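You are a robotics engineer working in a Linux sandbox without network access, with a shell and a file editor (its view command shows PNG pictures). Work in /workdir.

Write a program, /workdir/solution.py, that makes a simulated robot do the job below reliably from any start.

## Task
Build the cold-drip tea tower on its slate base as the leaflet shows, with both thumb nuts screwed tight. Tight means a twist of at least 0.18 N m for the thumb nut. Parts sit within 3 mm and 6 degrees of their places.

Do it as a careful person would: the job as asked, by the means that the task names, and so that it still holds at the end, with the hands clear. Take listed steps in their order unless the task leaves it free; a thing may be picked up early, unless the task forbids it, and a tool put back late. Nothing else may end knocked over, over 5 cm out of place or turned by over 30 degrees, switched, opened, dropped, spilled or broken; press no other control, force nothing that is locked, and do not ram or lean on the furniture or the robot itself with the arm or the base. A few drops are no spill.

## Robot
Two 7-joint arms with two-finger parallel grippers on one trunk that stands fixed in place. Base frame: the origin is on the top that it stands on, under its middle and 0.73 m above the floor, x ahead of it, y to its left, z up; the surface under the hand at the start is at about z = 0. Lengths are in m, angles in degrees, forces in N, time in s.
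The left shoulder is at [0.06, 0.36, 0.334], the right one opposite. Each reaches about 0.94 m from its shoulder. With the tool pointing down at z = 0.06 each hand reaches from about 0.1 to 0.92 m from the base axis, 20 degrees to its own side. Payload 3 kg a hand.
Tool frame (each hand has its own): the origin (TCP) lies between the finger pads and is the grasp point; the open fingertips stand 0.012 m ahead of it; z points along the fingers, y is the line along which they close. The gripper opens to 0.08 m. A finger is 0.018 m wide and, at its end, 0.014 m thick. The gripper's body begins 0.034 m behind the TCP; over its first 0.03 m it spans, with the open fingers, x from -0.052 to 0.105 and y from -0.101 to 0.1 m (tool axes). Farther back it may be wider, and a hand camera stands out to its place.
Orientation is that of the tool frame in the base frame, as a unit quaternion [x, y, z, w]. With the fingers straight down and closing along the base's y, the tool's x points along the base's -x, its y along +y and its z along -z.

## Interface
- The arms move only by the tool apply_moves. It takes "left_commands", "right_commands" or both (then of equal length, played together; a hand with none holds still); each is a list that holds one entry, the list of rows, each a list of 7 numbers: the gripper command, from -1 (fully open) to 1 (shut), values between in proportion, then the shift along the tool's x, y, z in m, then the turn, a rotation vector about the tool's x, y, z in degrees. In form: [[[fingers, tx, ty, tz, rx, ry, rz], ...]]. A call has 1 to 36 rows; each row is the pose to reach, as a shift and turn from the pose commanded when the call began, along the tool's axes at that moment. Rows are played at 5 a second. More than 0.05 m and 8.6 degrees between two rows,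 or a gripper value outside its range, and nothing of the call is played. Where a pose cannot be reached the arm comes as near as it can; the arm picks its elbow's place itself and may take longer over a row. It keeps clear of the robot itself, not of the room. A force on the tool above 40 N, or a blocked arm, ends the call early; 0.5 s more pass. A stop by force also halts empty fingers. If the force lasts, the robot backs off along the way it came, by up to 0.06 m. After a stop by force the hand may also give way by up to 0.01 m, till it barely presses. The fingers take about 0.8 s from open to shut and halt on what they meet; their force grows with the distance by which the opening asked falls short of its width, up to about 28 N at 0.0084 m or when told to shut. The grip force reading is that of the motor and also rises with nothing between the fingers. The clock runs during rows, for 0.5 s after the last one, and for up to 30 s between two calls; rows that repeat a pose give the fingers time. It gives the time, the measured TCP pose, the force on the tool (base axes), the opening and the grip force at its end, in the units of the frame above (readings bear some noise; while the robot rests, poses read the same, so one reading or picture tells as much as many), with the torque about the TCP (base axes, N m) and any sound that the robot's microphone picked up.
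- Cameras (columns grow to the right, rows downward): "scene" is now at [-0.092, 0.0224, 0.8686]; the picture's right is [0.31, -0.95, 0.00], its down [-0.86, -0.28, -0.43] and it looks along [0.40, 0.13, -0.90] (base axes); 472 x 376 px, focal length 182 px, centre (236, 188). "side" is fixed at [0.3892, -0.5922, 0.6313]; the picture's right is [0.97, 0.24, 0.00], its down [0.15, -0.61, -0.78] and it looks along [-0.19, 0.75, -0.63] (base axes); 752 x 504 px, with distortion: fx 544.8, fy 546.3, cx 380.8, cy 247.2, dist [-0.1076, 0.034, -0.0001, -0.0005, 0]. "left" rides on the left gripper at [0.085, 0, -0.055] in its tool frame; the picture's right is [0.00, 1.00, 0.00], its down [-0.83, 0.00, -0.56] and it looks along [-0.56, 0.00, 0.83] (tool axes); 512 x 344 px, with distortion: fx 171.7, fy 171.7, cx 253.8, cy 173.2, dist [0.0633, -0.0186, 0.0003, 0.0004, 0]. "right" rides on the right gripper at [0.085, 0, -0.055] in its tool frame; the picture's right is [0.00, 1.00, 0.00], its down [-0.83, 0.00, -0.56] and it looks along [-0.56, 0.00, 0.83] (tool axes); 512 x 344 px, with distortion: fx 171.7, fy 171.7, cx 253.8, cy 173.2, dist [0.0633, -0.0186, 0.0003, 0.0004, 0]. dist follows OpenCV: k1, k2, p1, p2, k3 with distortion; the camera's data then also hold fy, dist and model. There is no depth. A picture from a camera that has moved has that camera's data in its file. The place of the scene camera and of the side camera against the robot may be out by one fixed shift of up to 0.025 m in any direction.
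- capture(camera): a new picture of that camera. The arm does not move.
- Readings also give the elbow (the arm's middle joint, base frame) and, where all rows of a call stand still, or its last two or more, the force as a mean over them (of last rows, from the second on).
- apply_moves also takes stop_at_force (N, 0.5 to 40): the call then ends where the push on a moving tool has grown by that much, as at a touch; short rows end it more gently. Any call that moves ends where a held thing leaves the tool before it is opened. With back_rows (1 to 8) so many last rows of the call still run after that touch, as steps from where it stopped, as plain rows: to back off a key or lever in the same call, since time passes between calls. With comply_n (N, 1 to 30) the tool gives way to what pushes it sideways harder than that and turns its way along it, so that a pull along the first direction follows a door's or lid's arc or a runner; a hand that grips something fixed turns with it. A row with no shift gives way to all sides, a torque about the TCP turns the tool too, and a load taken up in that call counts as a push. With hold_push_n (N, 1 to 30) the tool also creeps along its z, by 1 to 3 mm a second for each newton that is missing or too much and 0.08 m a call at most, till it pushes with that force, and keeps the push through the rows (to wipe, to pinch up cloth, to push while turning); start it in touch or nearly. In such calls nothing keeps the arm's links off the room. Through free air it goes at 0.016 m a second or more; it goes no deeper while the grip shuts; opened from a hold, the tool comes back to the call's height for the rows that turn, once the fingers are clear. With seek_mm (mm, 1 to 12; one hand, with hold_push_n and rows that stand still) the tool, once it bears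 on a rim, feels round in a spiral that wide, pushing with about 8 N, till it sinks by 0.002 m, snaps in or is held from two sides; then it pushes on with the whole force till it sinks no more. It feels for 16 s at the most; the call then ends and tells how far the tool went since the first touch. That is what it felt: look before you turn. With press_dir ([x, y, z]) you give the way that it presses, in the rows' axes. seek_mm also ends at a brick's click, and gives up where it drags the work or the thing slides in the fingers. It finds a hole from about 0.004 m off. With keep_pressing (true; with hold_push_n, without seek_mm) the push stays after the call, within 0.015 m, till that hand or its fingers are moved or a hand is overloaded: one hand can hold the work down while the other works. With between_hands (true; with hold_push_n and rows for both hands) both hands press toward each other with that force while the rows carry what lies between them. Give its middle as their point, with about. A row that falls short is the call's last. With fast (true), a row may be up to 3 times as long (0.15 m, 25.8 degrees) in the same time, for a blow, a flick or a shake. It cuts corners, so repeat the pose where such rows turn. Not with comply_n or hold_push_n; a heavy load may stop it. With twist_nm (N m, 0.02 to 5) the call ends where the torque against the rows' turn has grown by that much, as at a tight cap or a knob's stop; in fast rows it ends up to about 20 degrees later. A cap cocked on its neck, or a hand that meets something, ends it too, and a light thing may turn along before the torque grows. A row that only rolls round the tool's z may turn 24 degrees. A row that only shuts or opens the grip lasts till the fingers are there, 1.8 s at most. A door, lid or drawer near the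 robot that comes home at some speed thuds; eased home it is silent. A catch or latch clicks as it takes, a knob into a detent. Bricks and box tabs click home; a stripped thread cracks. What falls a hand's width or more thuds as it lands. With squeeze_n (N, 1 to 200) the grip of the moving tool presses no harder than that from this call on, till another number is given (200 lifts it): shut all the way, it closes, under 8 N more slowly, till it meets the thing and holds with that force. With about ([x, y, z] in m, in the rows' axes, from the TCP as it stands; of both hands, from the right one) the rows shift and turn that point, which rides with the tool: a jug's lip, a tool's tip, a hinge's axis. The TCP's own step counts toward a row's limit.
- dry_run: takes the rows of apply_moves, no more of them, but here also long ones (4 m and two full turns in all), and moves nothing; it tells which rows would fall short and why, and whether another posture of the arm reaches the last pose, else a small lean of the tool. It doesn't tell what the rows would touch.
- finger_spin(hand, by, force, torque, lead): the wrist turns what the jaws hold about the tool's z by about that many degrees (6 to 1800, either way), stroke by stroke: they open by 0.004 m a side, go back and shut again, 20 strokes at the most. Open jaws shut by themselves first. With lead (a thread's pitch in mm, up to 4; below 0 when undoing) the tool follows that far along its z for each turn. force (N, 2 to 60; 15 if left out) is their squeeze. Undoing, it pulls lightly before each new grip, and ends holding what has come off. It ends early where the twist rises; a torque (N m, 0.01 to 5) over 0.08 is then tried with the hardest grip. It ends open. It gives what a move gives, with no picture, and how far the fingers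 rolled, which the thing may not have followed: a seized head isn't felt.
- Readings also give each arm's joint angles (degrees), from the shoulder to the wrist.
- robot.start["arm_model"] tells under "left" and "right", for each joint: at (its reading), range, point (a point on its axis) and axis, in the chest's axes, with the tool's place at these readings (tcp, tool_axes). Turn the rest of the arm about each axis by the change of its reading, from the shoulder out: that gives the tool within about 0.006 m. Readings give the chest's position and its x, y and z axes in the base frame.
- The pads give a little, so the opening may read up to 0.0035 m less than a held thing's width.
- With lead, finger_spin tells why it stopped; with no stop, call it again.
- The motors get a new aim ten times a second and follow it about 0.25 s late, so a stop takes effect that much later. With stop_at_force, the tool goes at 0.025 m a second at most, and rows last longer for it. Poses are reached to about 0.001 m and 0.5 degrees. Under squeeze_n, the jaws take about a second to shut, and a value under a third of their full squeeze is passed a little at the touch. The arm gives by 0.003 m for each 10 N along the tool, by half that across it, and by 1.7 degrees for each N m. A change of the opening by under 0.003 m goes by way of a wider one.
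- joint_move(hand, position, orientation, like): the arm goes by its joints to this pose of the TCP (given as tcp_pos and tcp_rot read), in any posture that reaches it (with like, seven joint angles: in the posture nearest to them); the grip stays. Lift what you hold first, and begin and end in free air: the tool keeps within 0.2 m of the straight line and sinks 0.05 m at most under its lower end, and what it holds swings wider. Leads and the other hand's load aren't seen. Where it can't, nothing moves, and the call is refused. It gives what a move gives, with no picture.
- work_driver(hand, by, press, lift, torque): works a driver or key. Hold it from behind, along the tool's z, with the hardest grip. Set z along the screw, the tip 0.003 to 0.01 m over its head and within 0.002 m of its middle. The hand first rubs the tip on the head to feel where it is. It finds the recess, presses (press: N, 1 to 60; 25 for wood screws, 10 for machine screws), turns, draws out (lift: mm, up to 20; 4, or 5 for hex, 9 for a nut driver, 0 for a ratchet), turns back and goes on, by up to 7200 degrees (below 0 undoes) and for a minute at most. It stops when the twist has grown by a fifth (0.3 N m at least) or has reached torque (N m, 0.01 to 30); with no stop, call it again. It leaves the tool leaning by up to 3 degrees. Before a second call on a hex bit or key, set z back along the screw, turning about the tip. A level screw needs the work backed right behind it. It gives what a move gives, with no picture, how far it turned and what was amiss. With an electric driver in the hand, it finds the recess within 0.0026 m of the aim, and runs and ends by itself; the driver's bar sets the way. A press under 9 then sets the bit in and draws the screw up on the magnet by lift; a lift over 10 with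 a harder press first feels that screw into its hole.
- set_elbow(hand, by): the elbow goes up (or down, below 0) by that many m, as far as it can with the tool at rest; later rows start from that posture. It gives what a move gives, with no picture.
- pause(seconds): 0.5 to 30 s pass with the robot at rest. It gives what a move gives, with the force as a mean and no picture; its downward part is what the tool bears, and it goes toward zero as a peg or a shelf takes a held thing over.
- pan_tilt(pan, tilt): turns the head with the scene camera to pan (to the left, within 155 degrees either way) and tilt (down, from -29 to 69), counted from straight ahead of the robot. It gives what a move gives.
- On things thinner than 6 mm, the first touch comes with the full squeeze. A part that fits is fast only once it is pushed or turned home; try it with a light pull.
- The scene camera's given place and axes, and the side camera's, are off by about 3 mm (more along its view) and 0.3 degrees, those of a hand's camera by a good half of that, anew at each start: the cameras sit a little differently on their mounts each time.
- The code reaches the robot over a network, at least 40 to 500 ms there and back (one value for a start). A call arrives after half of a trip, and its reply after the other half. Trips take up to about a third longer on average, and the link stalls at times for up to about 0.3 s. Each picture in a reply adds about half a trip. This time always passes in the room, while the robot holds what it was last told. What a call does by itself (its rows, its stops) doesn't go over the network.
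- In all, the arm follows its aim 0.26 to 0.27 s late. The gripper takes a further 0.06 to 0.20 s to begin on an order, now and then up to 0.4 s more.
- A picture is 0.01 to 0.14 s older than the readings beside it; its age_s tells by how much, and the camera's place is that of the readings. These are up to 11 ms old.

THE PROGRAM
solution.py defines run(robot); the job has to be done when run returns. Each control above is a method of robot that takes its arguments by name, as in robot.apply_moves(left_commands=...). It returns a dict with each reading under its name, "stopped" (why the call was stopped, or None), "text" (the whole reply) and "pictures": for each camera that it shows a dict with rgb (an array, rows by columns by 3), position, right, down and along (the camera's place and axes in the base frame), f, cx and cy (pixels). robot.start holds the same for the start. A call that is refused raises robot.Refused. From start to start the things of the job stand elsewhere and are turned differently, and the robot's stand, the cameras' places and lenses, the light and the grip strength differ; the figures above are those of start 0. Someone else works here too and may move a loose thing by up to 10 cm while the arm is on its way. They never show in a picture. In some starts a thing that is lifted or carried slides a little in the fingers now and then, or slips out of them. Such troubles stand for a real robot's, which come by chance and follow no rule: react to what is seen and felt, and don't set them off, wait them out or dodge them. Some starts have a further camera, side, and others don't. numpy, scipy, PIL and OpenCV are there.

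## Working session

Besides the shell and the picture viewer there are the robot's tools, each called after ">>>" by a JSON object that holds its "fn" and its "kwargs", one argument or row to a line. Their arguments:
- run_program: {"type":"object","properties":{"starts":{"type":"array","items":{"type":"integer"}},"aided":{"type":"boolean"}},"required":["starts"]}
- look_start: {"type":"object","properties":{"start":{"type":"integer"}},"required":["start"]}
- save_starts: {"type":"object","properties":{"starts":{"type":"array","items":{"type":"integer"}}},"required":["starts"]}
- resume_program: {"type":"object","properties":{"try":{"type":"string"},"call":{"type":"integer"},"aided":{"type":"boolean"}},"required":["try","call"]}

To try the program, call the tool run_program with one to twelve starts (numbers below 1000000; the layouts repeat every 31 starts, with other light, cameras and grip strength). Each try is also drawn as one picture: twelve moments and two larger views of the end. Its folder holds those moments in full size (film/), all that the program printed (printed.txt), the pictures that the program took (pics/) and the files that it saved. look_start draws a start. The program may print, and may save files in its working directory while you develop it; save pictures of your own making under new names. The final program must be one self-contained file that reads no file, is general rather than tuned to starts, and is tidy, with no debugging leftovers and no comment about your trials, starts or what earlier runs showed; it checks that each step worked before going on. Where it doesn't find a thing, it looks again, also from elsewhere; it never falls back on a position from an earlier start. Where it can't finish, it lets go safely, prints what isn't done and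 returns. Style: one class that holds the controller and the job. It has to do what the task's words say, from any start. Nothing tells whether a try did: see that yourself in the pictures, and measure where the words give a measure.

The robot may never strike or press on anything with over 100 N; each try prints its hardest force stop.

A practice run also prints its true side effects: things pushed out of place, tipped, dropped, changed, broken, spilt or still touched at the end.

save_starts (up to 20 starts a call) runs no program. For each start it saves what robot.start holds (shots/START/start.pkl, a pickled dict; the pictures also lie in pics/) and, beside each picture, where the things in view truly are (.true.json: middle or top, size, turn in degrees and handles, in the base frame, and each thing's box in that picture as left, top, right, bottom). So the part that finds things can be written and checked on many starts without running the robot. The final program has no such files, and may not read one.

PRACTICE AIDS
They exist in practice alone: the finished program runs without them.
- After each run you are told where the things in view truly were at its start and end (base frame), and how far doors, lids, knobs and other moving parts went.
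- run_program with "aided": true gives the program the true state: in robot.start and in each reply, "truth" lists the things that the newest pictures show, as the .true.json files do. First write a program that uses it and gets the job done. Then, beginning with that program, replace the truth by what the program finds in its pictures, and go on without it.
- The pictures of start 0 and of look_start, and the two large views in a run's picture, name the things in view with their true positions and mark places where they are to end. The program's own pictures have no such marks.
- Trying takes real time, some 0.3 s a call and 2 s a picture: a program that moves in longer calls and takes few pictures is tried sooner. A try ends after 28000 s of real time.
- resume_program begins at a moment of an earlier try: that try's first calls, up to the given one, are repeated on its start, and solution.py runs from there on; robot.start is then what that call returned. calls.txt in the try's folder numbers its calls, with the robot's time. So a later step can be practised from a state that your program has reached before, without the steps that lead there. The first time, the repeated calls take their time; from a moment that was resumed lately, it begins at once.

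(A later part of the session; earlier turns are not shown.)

View /workdir/tmp/side0.png

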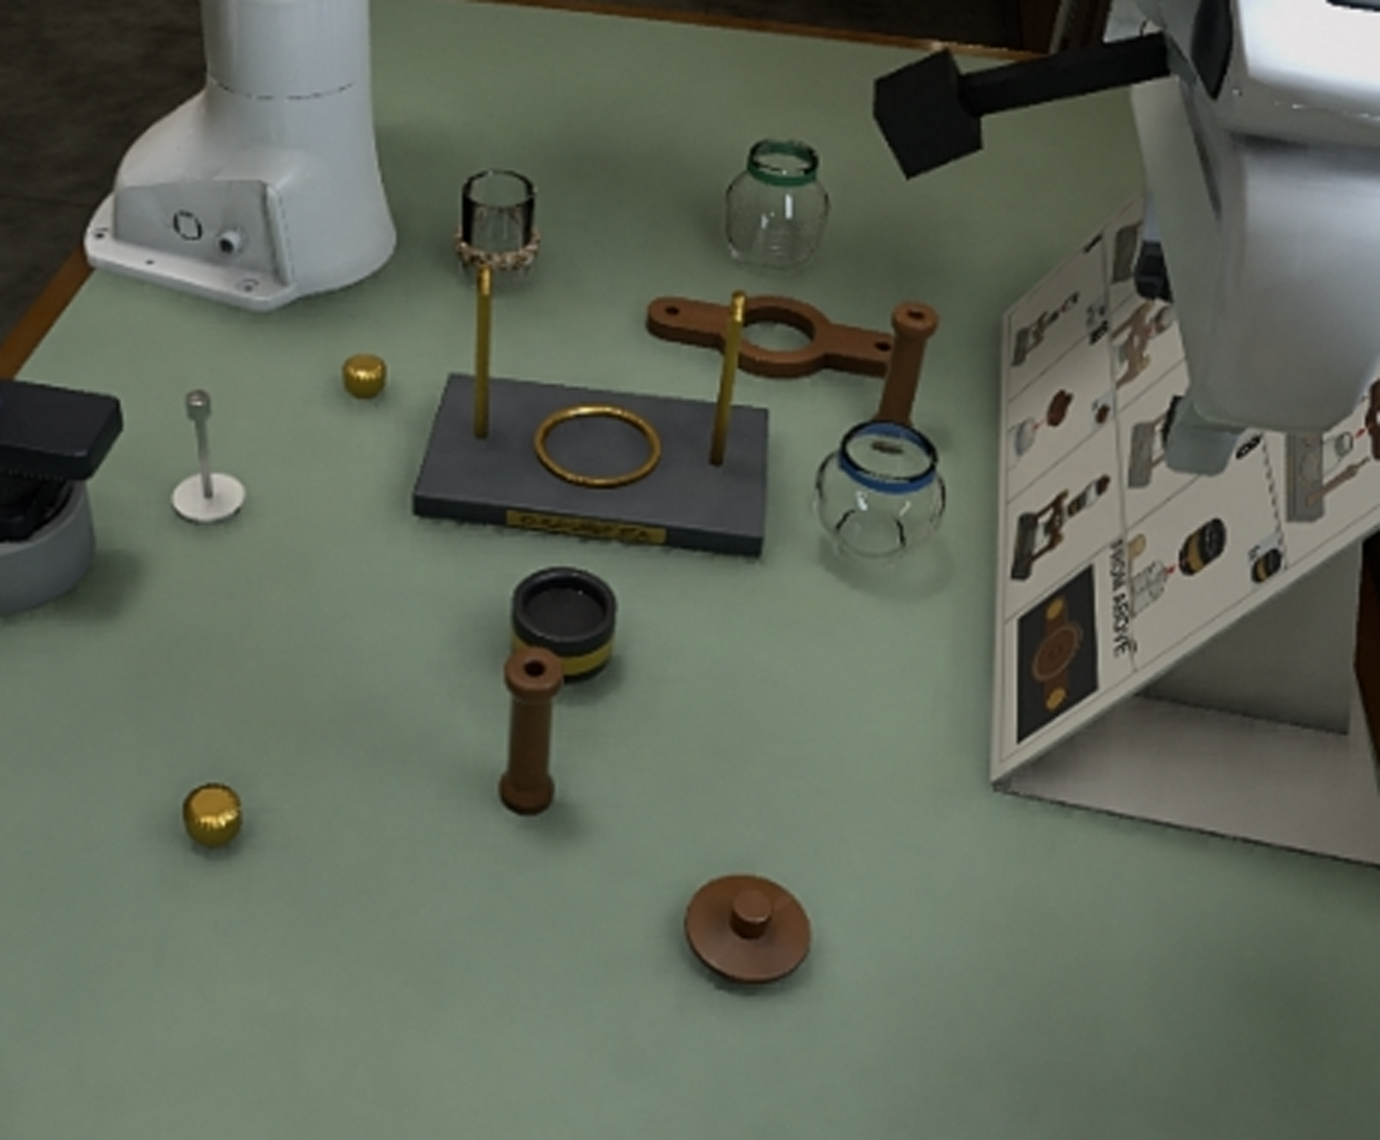

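View /workdir/tmp/l1.png

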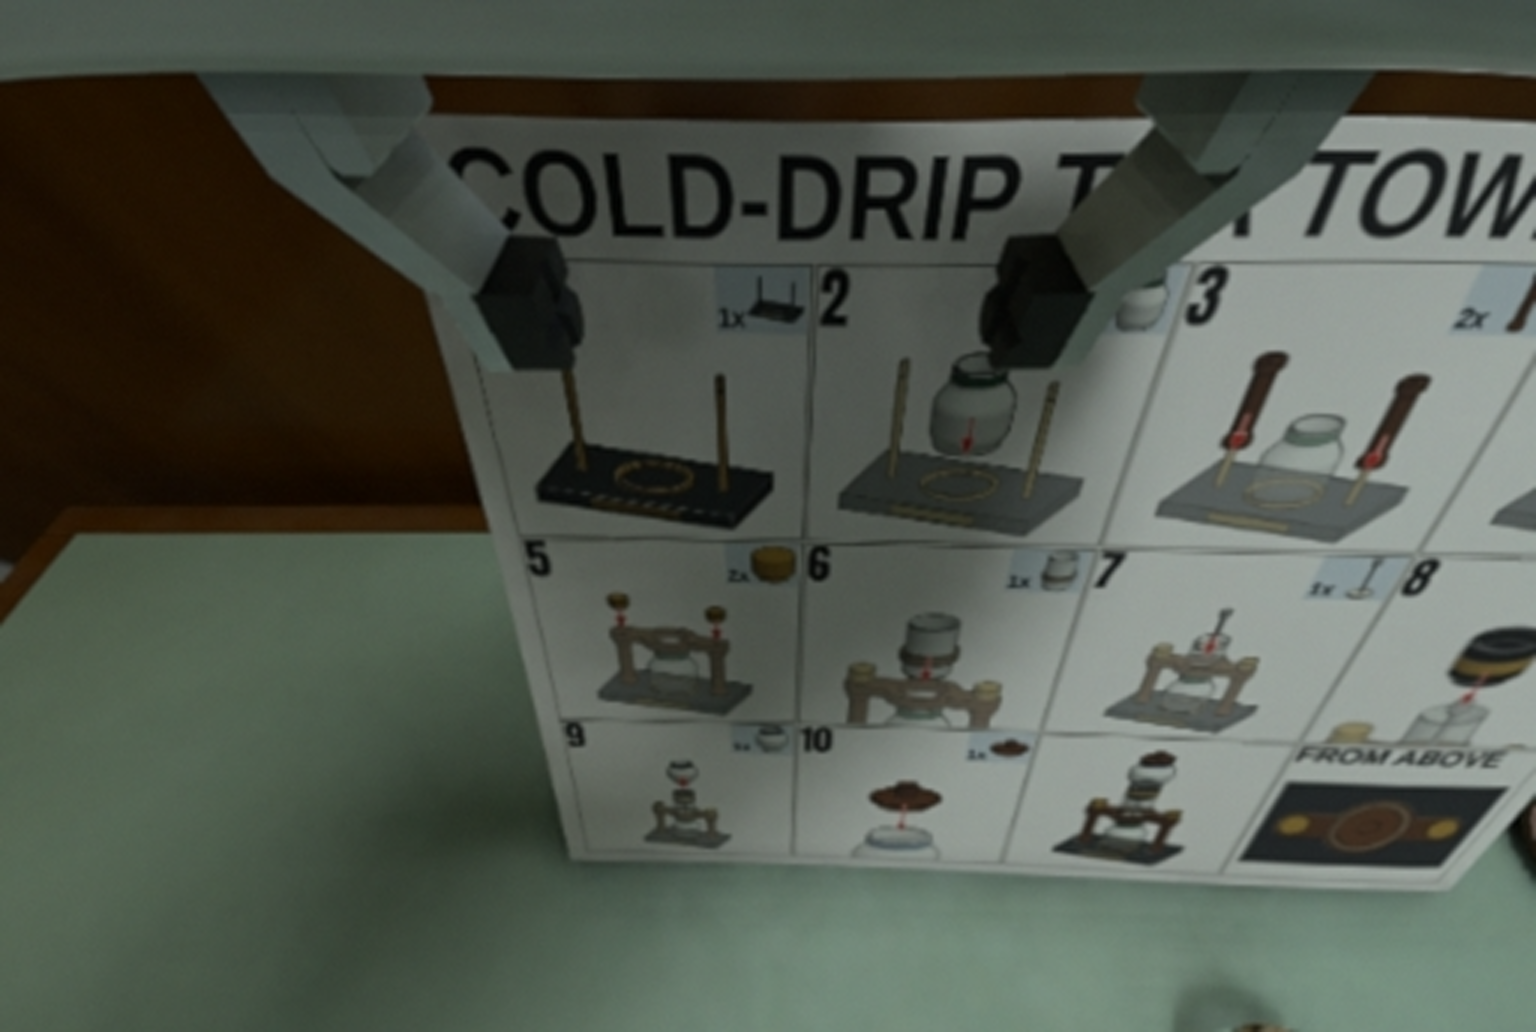

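```bash
cd /workdir; python3 -c "
import pickle,cv2,numpy as np
ims=[];sc=[];lf=[]
for s in range(16):
    st=pickle.load(open(f'shots/{s}/start.pkl','rb'))
    ims.append(cv2.resize(st['pictures']['side']['rgb'][:,:,::-1],(500,335),interpolation=cv2.INTER_AREA))
    sc.append(st['pictures']['scene']['rgb'][:,:,::-1])
    lf.append(st['pictures']['left']['rgb'][:,:,::-1])
g=lambda a:np.vstack([np.hstack(a[i*4:i*4+4]) for i in range(4)])
cv2.imwrite('tmp/sides.png',g(ims));cv2.imwrite('tmp/scenes.png',g(sc));cv2.imwrite('tmp/lefts.png',g(lf))
for s in range(31):
    st=pickle.load(open(f'shots/{s}/start.pkl','rb'))
    p=st['pictures']
    print(s,p['scene']['position'],p['side']['position'],p['left']['dist'],p['left']['cx'],p['right']['f'],p['scene'].get('dist'))
"
```

```text
0 [-0.092   0.0224  0.8686] [ 0.3892 -0.5922  0.6313] [ 0.0633 -0.0186  0.0003  0.0004  0.    ] 253.8 171.7 None
1 [-0.0964  0.0188  0.8648] [ 0.4435 -0.6664  0.7782] [ 0.0633 -0.0186  0.0003  0.0004  0.    ] 253.8 171.7 None
2 [-0.0879  0.0145  0.8702] [ 0.0869 -0.6922  0.6338] [ 0.0633 -0.0186  0.0003  0.0004  0.    ] 253.8 171.7 None
3 [-0.0849  0.0129  0.8723] [0.2012 0.733  0.8554] [ 0.0633 -0.0186  0.0003  0.0004  0.    ] 253.8 171.7 None
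4 [-0.0891  0.0091  0.8686] [0.5295 0.7032 0.6133] [ 0.0633 -0.0186  0.0003  0.0004  0.    ] 253.8 171.7 None
5 [-0.0878  0.0394  0.8778] [-0.0766 -0.3379  0.8013] [ 0.0633 -0.0186  0.0003  0.0004  0.    ] 253.8 171.7 None
6 [-0.0846  0.0054  0.8718] [0.331  0.6447 0.7357] [ 0.0633 -0.0186  0.0003  0.0004  0.    ] 253.8 171.7 None
7 [-0.0901  0.0117  0.8681] [0.3949 0.5783 0.9894] [ 0.0633 -0.0186  0.0003  0.0004  0.    ] 253.8 171.7 None
8 [-0.0893  0.0064  0.8682] [ 0.1201 -0.6253  0.7497] [ 0.0633 -0.0186  0.0003  0.0004  0.    ] 253.8 171.7 None
9 [-0.089   0.0049  0.8683] [0.1288 0.671  0.6047] [ 0.0633 -0.0186  0.0003  0.0004  0.    ] 253.8 171.7 None
10 [-0.0955  0.0044  0.8637] [0.4788 0.5245 0.822 ] [ 0.0633 -0.0186  0.0003  0.0004  0.    ] 253.8 171.7 None
11 [-0.092  -0.0015  0.866 ] [0.5613 0.8935 0.9003] [ 0.0633 -0.0186  0.0003  0.0004  0.    ] 253.8 171.7 None
12 [-0.0917  0.0166  0.8676] [0.4726 0.686  0.6157] [ 0.0633 -0.0186  0.0003  0.0004  0.    ] 253.8 171.7 None
13 [-0.1039  0.0327  0.8638] [0.1154 0.962  0.6408] [ 0.0633 -0.0186  0.0003  0.0004  0.    ] 253.8 171.7 None
14 [-0.0932  0.0215  0.8675] [ 0.228  -0.7123  0.6568] [ 0.0633 -0.0186  0.0003  0.0004  0.    ] 253.8 171.7 None
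15 [-0.0865  0.0288  0.8748] [ 0.1933 -0.6198  0.6509] [ 0.0633 -0.0186  0.0003  0.0004  0.    ] 253.8 171.7 None
16 [-0.0906  0.0258  0.8705] [0.4285 0.8148 0.7694] [ 0.0633 -0.0186  0.0003  0.0004  0.    ] 253.8 171.7 None
17 [-0.0923  0.0218  0.8682] [0.2272 0.7303 0.8083] [ 0.0633 -0.0186  0.0003  0.0004  0.    ] 253.8 171.7 None
18 [-0.0834  0.0262  0.8766] [0.417  0.8961 0.8017] [ 0.0633 -0.0186  0.0003  0.0004  0.    ] 253.8 171.7 None
19 [-0.0894  0.0133  0.8688] [0.3327 0.6123 0.9254] [ 0.0633 -0.0186  0.0003  0.0004  0.    ] 253.8 171.7 None
20 [-0.0917  0.0194  0.8682] [0.3089 0.763  0.8615] [ 0.0633 -0.0186  0.0003  0.0004  0.    ] 253.8 171.7 None
21 [-0.0882  0.0024  0.8688] [ 0.1201 -0.8169  0.5973] [ 0.0633 -0.0186  0.0003  0.0004  0.    ] 253.8 171.7 None
22 [-0.0918  0.0144  0.8672] [0.2164 0.821  0.724 ] [ 0.0633 -0.0186  0.0003  0.0004  0.    ] 253.8 171.7 None
23 [-0.0898  0.0044  0.8676] [0.4714 0.7127 0.7545] [ 0.0633 -0.0186  0.0003  0.0004  0.    ] 253.8 171.7 None
24 [-0.0902  0.0128  0.8681] [0.1265 0.6655 0.7802] [ 0.0633 -0.0186  0.0003  0.0004  0.    ] 253.8 171.7 None
25 [-0.0872  0.0112  0.8701] [0.2199 0.8668 0.6543] [ 0.0633 -0.0186  0.0003  0.0004  0.    ] 253.8 171.7 None
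26 [-0.0897  0.007   0.8679] [ 0.3    -0.6225  0.7216] [ 0.0633 -0.0186  0.0003  0.0004  0.    ] 253.8 171.7 None
27 [-0.0888  0.0259  0.872 ] [-0.0103  0.7924  0.7806] [ 0.0633 -0.0186  0.0003  0.0004  0.    ] 253.8 171.7 None
28 [-0.0948  0.037   0.8713] [-0.1341 -0.3353  0.7017] [ 0.0633 -0.0186  0.0003  0.0004  0.    ] 253.8 171.7 None
29 [-0.0939  0.0058  0.8649] [ 0.1217 -0.5519  0.7462] [ 0.0633 -0.0186  0.0003  0.0004  0.    ] 253.8 171.7 None
30 [-0.0911  0.0153  0.8679] [0.0946 0.7672 0.7203] [ 0.0633 -0.0186  0.0003  0.0004  0.    ] 253.8 171.7 None
```

View /workdir/tmp/sides.png

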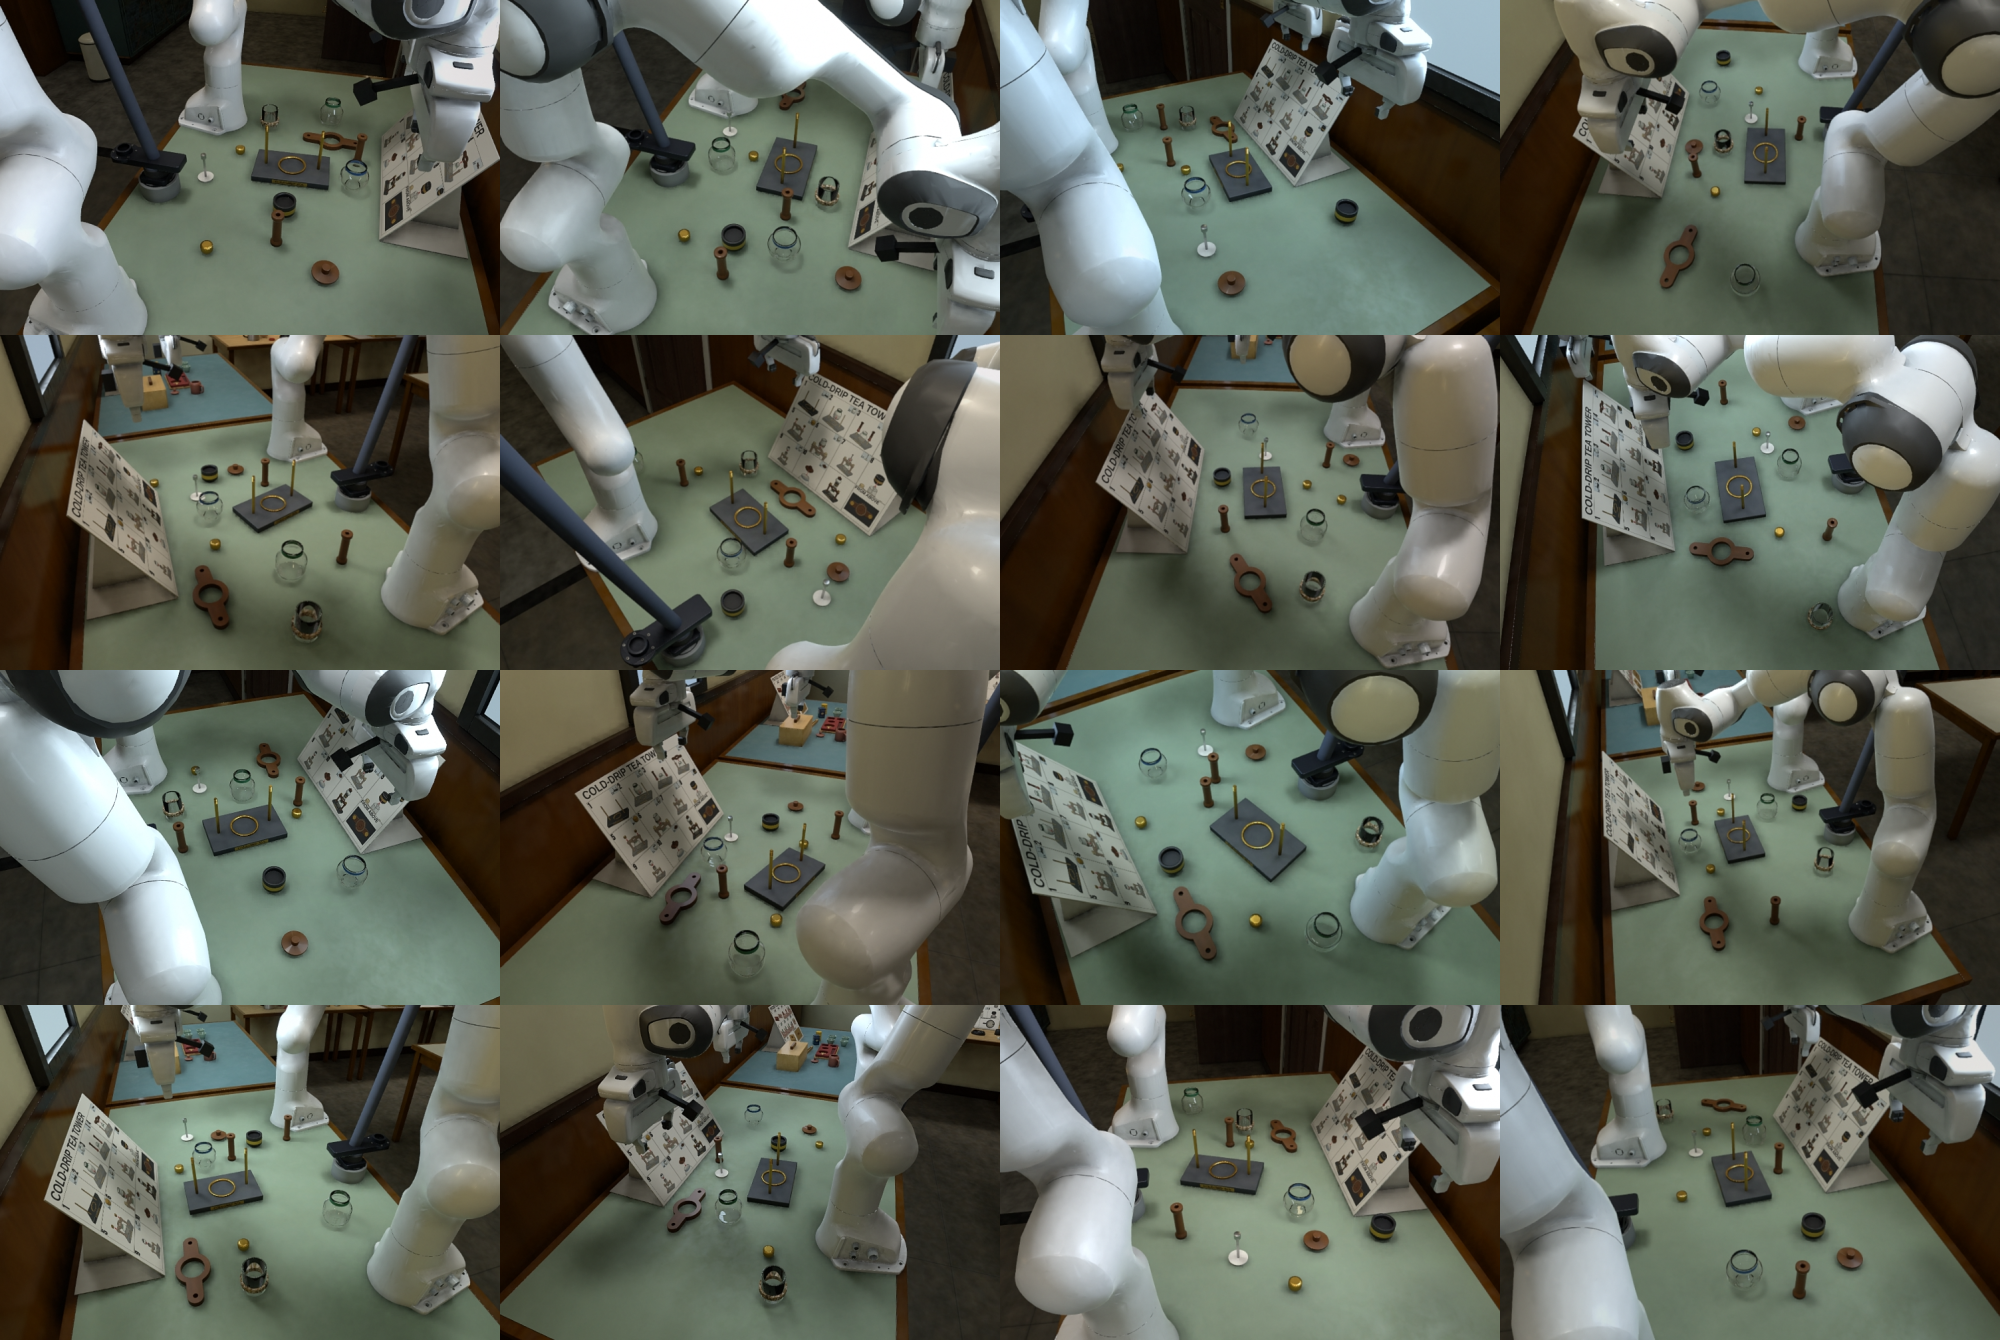

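View /workdir/tmp/scenes.png

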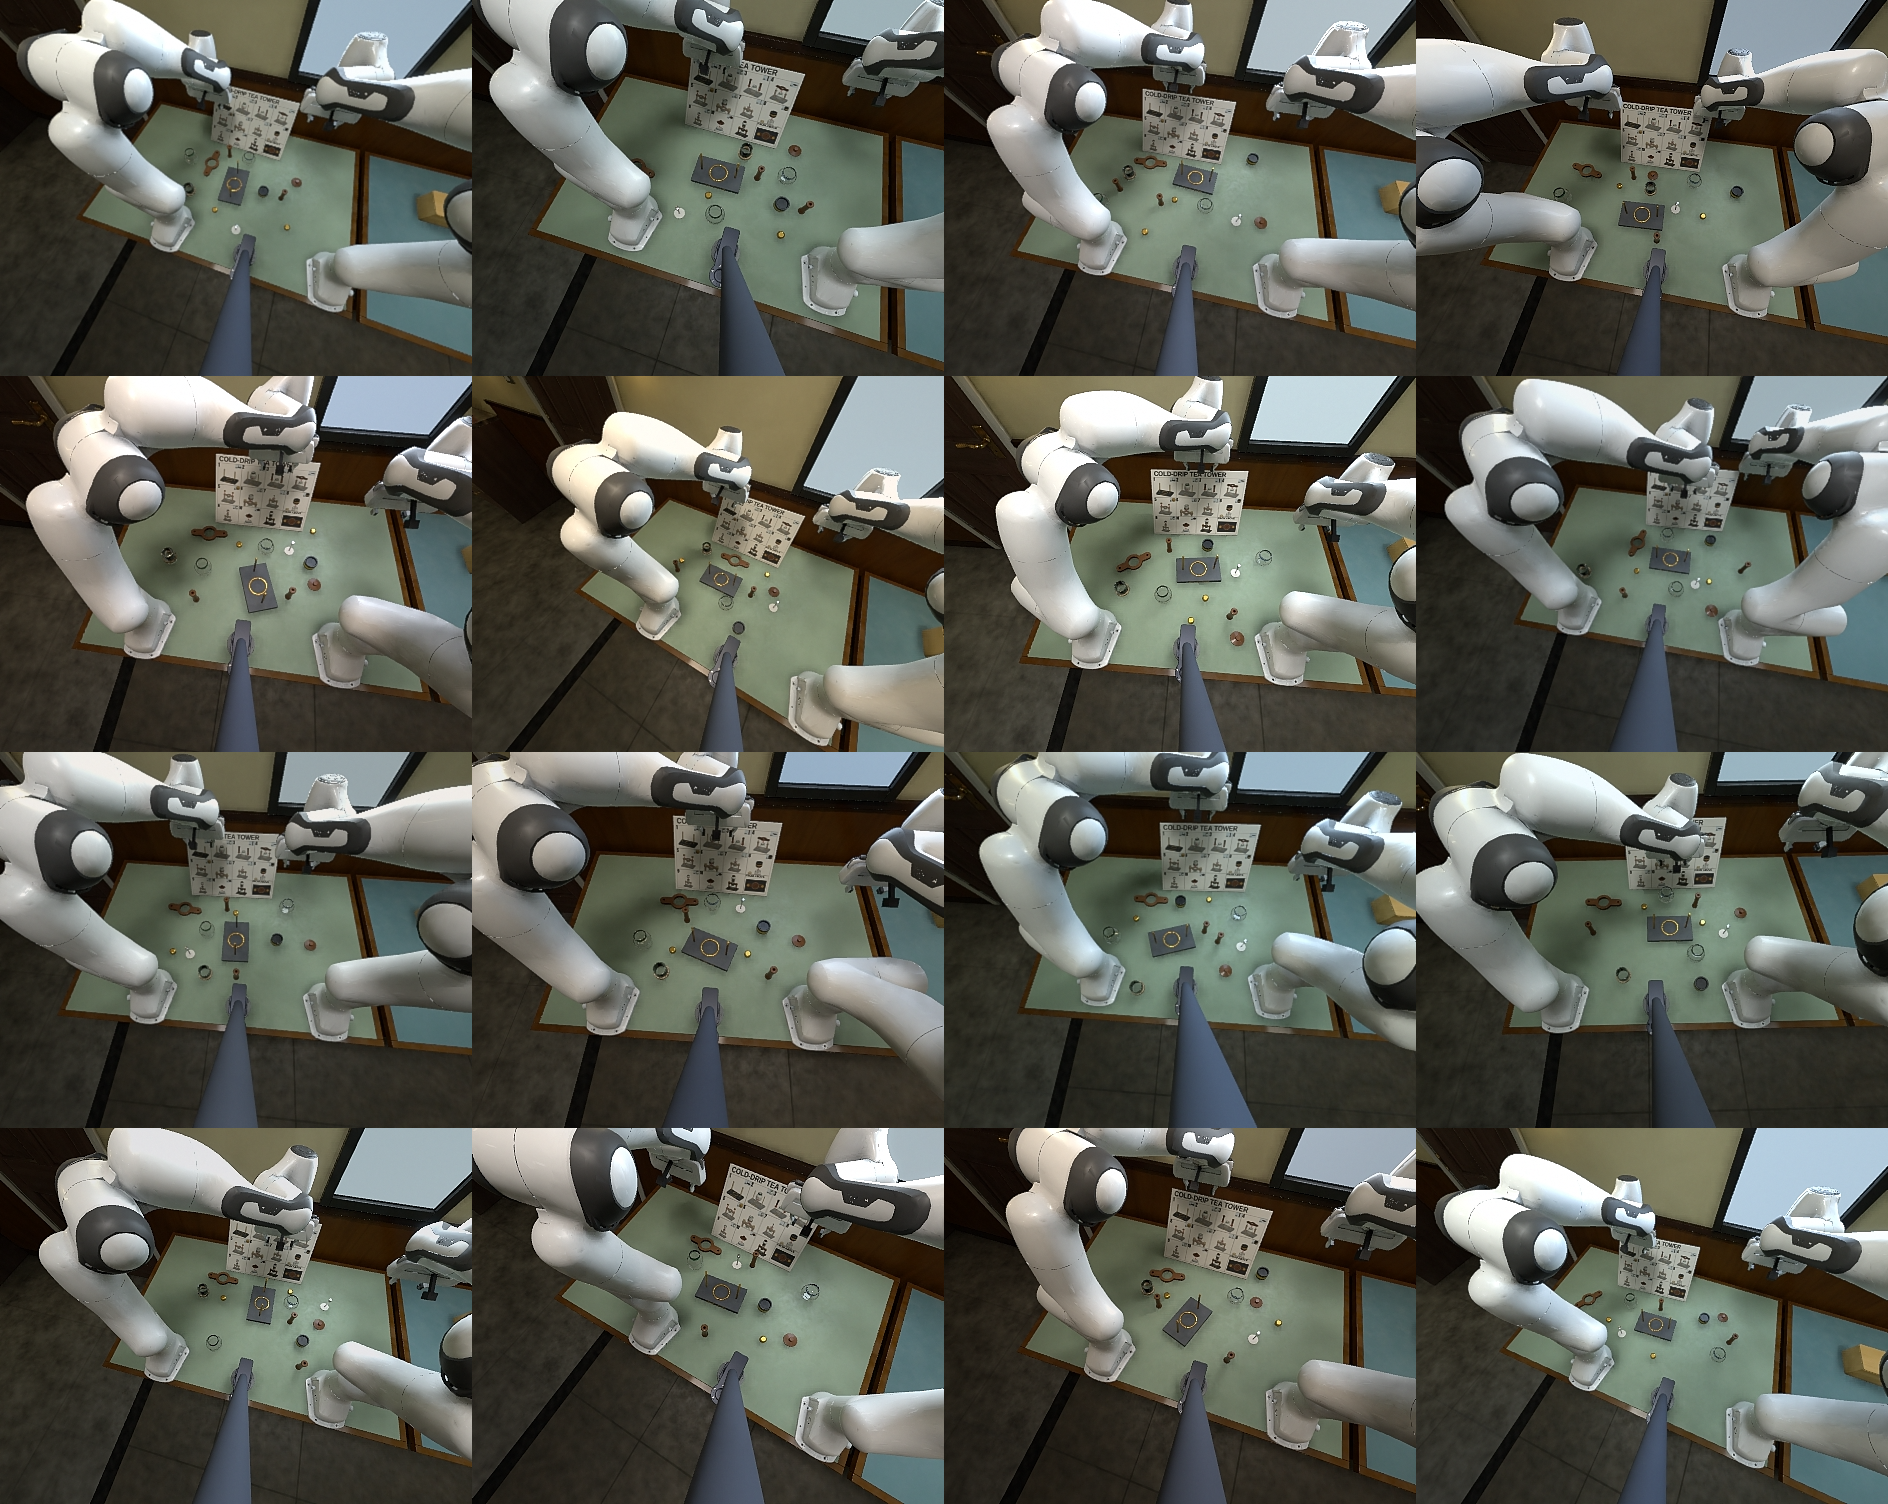

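```bash
cd /workdir; mkdir -p dev; cat > dev/lib0.py <<'EOF'
import numpy as np, pickle, time, cv2
from scipy.spatial.transform import Rotation as Rot
DOWN=np.diag([-1.,1,-1])
def ori(yaw,pitch=0,roll=0):
    return Rot.from_euler('z',yaw,degrees=True).as_matrix()@DOWN@Rot.from_euler('yx',[pitch,roll],degrees=True).as_matrix()
class X:
    def __init__(s,robot):
        s.r=robot; s.last=dict(robot.start); s.g={'left':-1,'right':-1}; s.shots=[]
        for h in s.g:
            if s.last[h+'_grip_width']<0.07 and s.last[h+'_gripper_force']>3: s.g[h]=1
            else: s.g[h]=float(np.clip(1-s.last[h+'_grip_width']/0.04,-1,1))
    def up(s,o):
        s.last.update(o); return o
    def pose(s,h):
        return np.array(s.last[h+'_tcp_pos']),Rot.from_quat(s.last[h+'_tcp_rot']).as_matrix()
    def rows(s,h,way,step=0.045,ang=8,g=None):
        p0,R0=s.pose(h); rows=[]; p,R=p0,R0
        g=s.g[h] if g is None else g
        for (q,Q) in way:
            q=np.array(q,float); rv=Rot.from_matrix(R.T@Q).as_rotvec()
            n=max(1,int(np.ceil(max(np.linalg.norm(q-p)/step,np.degrees(np.linalg.norm(rv))/ang))))
            for i in range(1,n+1):
                pi=p+(q-p)*i/n; Ri=R@Rot.from_rotvec(rv*i/n).as_matrix()
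                rows.append((pi,Ri))
            p,R=q,Q
        return rows
    def play(s,h,poses,g=None,**kw):
        if g is not None: s.g[h]=g
        while poses:
            p0,R0=s.pose(h)
            rr=[[s.g[h],*(R0.T@(p-p0)),*Rot.from_matrix(R0.T@R).as_rotvec(degrees=True)] for p,R in poses[:36]]
            poses=poses[36:]
            o=s.up(s.r.apply_moves(**{h+'_commands':[[[float(v) for v in r] for r in rr]]},**kw))
            if o['stopped']: print('STOP',o['stopped']); break
        return o
    def go(s,h,p,R,step=0.045,g=None,hold=0,**kw):
        rows=s.rows(h,[(p,R)],step)
        o=s.play(h,rows+[rows[-1]]*hold,g=g,**kw)
        p1,R1=s.pose(h)
        print(h,'go',np.round(p,4),'err mm',np.round((p1-p)*1000,1),'deg',np.round(Rot.from_matrix(R.T@R1).as_rotvec(degrees=True),2),'t',s.last['t'],'F',s.last[h+'_force'],'T',s.last[h+'_ft_torque'],'w',s.last[h+'_grip_width'],s.last[h+'_gripper_force'],'q',s.last[h+'_joint angles'])
        return o
    def cap(s,c,tag=''):
        o=s.up(s.r.capture(camera=c)); d=dict(o['pictures'][c]); d['tag']=tag; d['cam']=c; d['truth']=o.get('truth')
        for h in s.g: d[h+'_pose']=s.pose(h); d[h+'_w']=s.last[h+'_grip_width']
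        s.shots.append(d); return d
    def save(s):
        pickle.dump(s.shots,open('shots.pkl','wb'))
EOF
cat dev/lib0.py > solution.py; cat >> solution.py <<'EOF'
def run(robot):
    x=X(robot)
    print(robot.start.keys()); print(robot.start['truth'])
    T=robot.start['truth']
    T=T['things'] if isinstance(T,dict) else T
    t0=time.time()
    o=x.go('left',[0.45,0.35,0.35],ori(0))
    print(time.time()-t0,o.keys(),o['text'],{k:v.keys() for k,v in o['pictures'].items()})
    t0=time.time()
    x.cap('left','survey'); print(time.time()-t0, x.last['text'])
    x.go('right',[0.35,-0.3,0.35],ori(0)); x.cap('right','survey')
    # leaflet
    x.go('left',[0.45,0.2,0.3],ori(0))
    for y in (0.27,0.16,0.06):
        x.go('left',[0.53,y,0.22],ori(0,-15)); x.cap('left','leaflet')
    x.go('left',[0.45,0.3,0.3],ori(0))
    o=robot.dry_run(left_commands=[[[-1,0.3,0,0.25,0,0,0],[-1,0.45,-0.1,0.25,0,0,0],[-1,0.45,-0.3,0.25,0,0,0],[-1,0.45,-0.3,0.25,0,0,170]]])
    print(o)
    def close(h,name,k,yaw,tops):
        c=np.array([t['centre'] for t in T if t['name']==name][k])
        x.go(h,[c[0],c[1],0.22],ori(yaw)); x.cap(h,name+' high')
        for z in tops:
            x.go(h,[c[0],c[1],z],ori(yaw),step=0.03); x.cap(h,name)
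        x.go(h,[c[0],c[1],0.22],ori(yaw))
    close('left','carafe',0,-60,[0.12,0.075])
    close('left','leaf chamber',0,150-360,[]) if False else None
    close('left','yoke',0,-90,[0.12,0.075])
    close('left','leaf chamber',0,-150,[0.11,0.06])
    x.go('left',[0.35,0.35,0.3],ori(-90))
    x.go('left',[0.35,0.35,0.3],ori(0))
    close('right','globe lid',0,0,[0.1,0.05,0.02])
    close('right','drip valve',0,90,[0.12])
    close('right','pillar',1,90,[0.13,0.08])
    close('right','thumb nut',1,90,[0.08,0.04,0.015])
    close('right','slate base',0,90,[0.16])
    close('right','water globe',0,90,[0.13])
    x.cap('side'); x.cap('scene')
    x.save()
EOF
```

```text
(no output)
```

>>> {"fn": "run_program", "kwargs": {
  "starts": [0],
  "aided": true
}}

```text
start 0: the program ran to its end; ended at 90 s after 78 calls; force stops 0; side effects: none; picture: runs/004_start0/film.png
truly, at the start (base frame, m): slate base middle [0.312, 0.151, 0.07], turned 3.0 degrees; carafe middle [0.395, 0.427, 0.04], turned 48.0 degrees; pillar middle [0.485, 0.234, 0.045], turned -172.0 degrees; pillar middle [0.32, -0.097, 0.045], turned 85.0 degrees; yoke middle [0.407, 0.312, 0.007], turned -3.0 degrees; leaf chamber middle [0.209, 0.353, 0.034], turned 102.0 degrees; filter middle [0.097, 0.07, 0.039], turned 20.0 degrees; drip valve middle [0.319, -0.002, 0.02], turned 145.0 degrees; water globe middle [0.475, 0.122, 0.037], turned -102.0 degrees; globe lid middle [0.432, -0.155, 0.014], turned 94.0 degrees; thumb nut middle [0.155, 0.198, 0.011], turned 64.0 degrees; thumb nut middle [0.18, -0.154, 0.011], turned -154.0 degrees; leaflet middle [0.645, 0.164, 0.133], turned -92.0 degrees
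truly, at the end (base frame, m): slate base middle [0.312, 0.151, 0.07], turned 3.0 degrees; carafe middle [0.395, 0.427, 0.04], turned 48.0 degrees; pillar middle [0.485, 0.234, 0.045], turned -172.0 degrees; pillar middle [0.32, -0.097, 0.045], turned 85.0 degrees; yoke middle [0.407, 0.312, 0.007], turned -3.0 degrees; leaf chamber middle [0.209, 0.353, 0.034], turned 102.0 degrees; filter middle [0.097, 0.07, 0.039], turned 20.0 degrees; drip valve middle [0.319, -0.002, 0.02], turned 145.0 degrees; water globe middle [0.475, 0.122, 0.037], turned -102.0 degrees; globe lid middle [0.432, -0.155, 0.014], turned 94.0 degrees; thumb nut middle [0.155, 0.198, 0.011], turned 64.0 degrees; thumb nut middle [0.18, -0.154, 0.011], turned -154.0 degrees; leaflet middle [0.645, 0.164, 0.133], turned -92.0 degrees
 -0.01, 0.01] w 0.0798 0.1 q [35.4, -5.6, 10.2, 161.4, 2.1, 24.4, -46.2]
right go [ 0.32  -0.097  0.08 ] err mm [-0.1  1.2 -1.4] deg [-0.16  0.32 -0.16] t 66.9 F [-0.2, 0.0, 0.1] T [0.01, -0.05, -0.01] w 0.0798 0.0 q [34.8, 5.8, 9.6, 160.8, -4.8, 13.8, -41.3]
right go [ 0.32  -0.097  0.22 ] err mm [-0.7 -2.  -0.6] deg [ 0.32 -0.16 -0.08] t 68.9 F [0.0, 0.5, 0.5] T [0.01, 0.0, 0.03] w 0.0798 0.2 q [35.6, -21.6, 10.4, 159.7, 5.7, 41.4, -49.1]
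right go [ 0.18  -0.154  0.22 ] err mm [-0.5 -0.9 -0.6] deg [ 0.16 -0.   -0.  ] t 71.3 F [-0.3, 0.0, 0.2] T [0.02, 0.0, 0.0] w 0.0798 0.1 q [4.6, -96.0, 65.0, 173.9, 65.7, 98.4, -79.8]
right go [ 0.18  -0.154  0.08 ] err mm [ -0.8   0.8 131. ] deg [-0.08  0.08 -0.  ] t 72.7 F [-0.1, 0.4, -0.1] T [0.04, 0.03, 0.01] w 0.0798 0.1 q [3.6, -98.6, 68.1, 173.9, 69.0, 100.9, -80.7]
right go [ 0.18  -0.154  0.04 ] err mm [  1.1   2.4 162.9] deg [-0.57  0.24 -0.  ] t 74.0 F [0.5, 1.2, -0.3] T [0.0, 0.01, 0.0] w 0.0798 0.1 q [2.8, -98.5, 70.4, 173.8, 71.2, 101.2, -81.3]
right go [ 0.18  -0.154  0.015] err mm [  1.8   4.3 179.9] deg [-0.49  0.65 -0.  ] t 75.3 F [0.0, 0.4, 0.0] T [0.0, 0.01, -0.01] w 0.0798 0.0 q [3.0, -98.8, 72.8, 173.8, 73.2, 101.1, -81.1]
right go [ 0.18  -0.154  0.22 ] err mm [0.2 0.  0.8] deg [-0.08 -0.08 -0.  ] t 76.7 F [0.0, -0.4, 0.0] T [0.06, -0.02, 0.02] w 0.0798 0.0 q [4.2, -95.4, 64.6, 173.6, 65.4, 98.2, -80.0]
right go [0.312 0.151 0.22 ] err mm [ -82.6 -188.3   -0.3] deg [-0.24  0.08 -0.  ] t 78.2 F [1.1, -0.3, 0.2] T [0.03, 0.02, 0.0] w 0.0798 0.0 q [-12.7, -74.7, 73.4, 153.4, 68.4, 83.8, -77.1]
right go [0.312 0.151 0.16 ] err mm [ 0.6  0.  -1. ] deg [ 0.24  0.24 -0.  ] t 82.7 F [1.2, 0.0, 0.0] T [-0.03, 0.02, -0.02] w 0.0798 0.0 q [25.9, 22.6, 38.5, 122.1, -21.4, 42.0, -11.6]
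right go [0.312 0.151 0.22 ] err mm [0.7 0.  1.4] deg [-0.   -0.32 -0.  ] t 84.2 F [0.2, -0.8, -0.5] T [-0.01, 0.01, 0.0] w 0.0798 0.1 q [22.3, 15.2, 42.7, 121.1, -13.7, 48.0, -16.8]
right go [0.475 0.122 0.22 ] err mm [-0.3 -1.2  0.5] deg [-0.32  0.16 -0.16] t 85.8 F [-0.8, 0.8, -1.0] T [-0.03, -0.06, -0.01] w 0.0798 0.0 q [17.4, 26.1, 35.3, 105.4, -18.1, 54.6, -29.4]
right go [0.475 0.122 0.13 ] err mm [-0.4  1.7 -0.9] deg [ 0.41 -0.08  0.16] t 87.7 F [0.5, 0.2, 0.4] T [0.0, -0.03, -0.04] w 0.0798 0.1 q [21.2, 34.5, 30.5, 107.0, -24.5, 44.9, -24.9]
right go [0.475 0.122 0.22 ] err mm [-1.2  1.2  0. ] deg [ 0.  0. -0.] t 89.4 F [0.0, -0.3, -0.2] T [0.03, 0.01, 0.01] w 0.0798 0.0 q [18.1, 26.0, 34.8, 105.4, -18.0, 54.2, -29.1]
```

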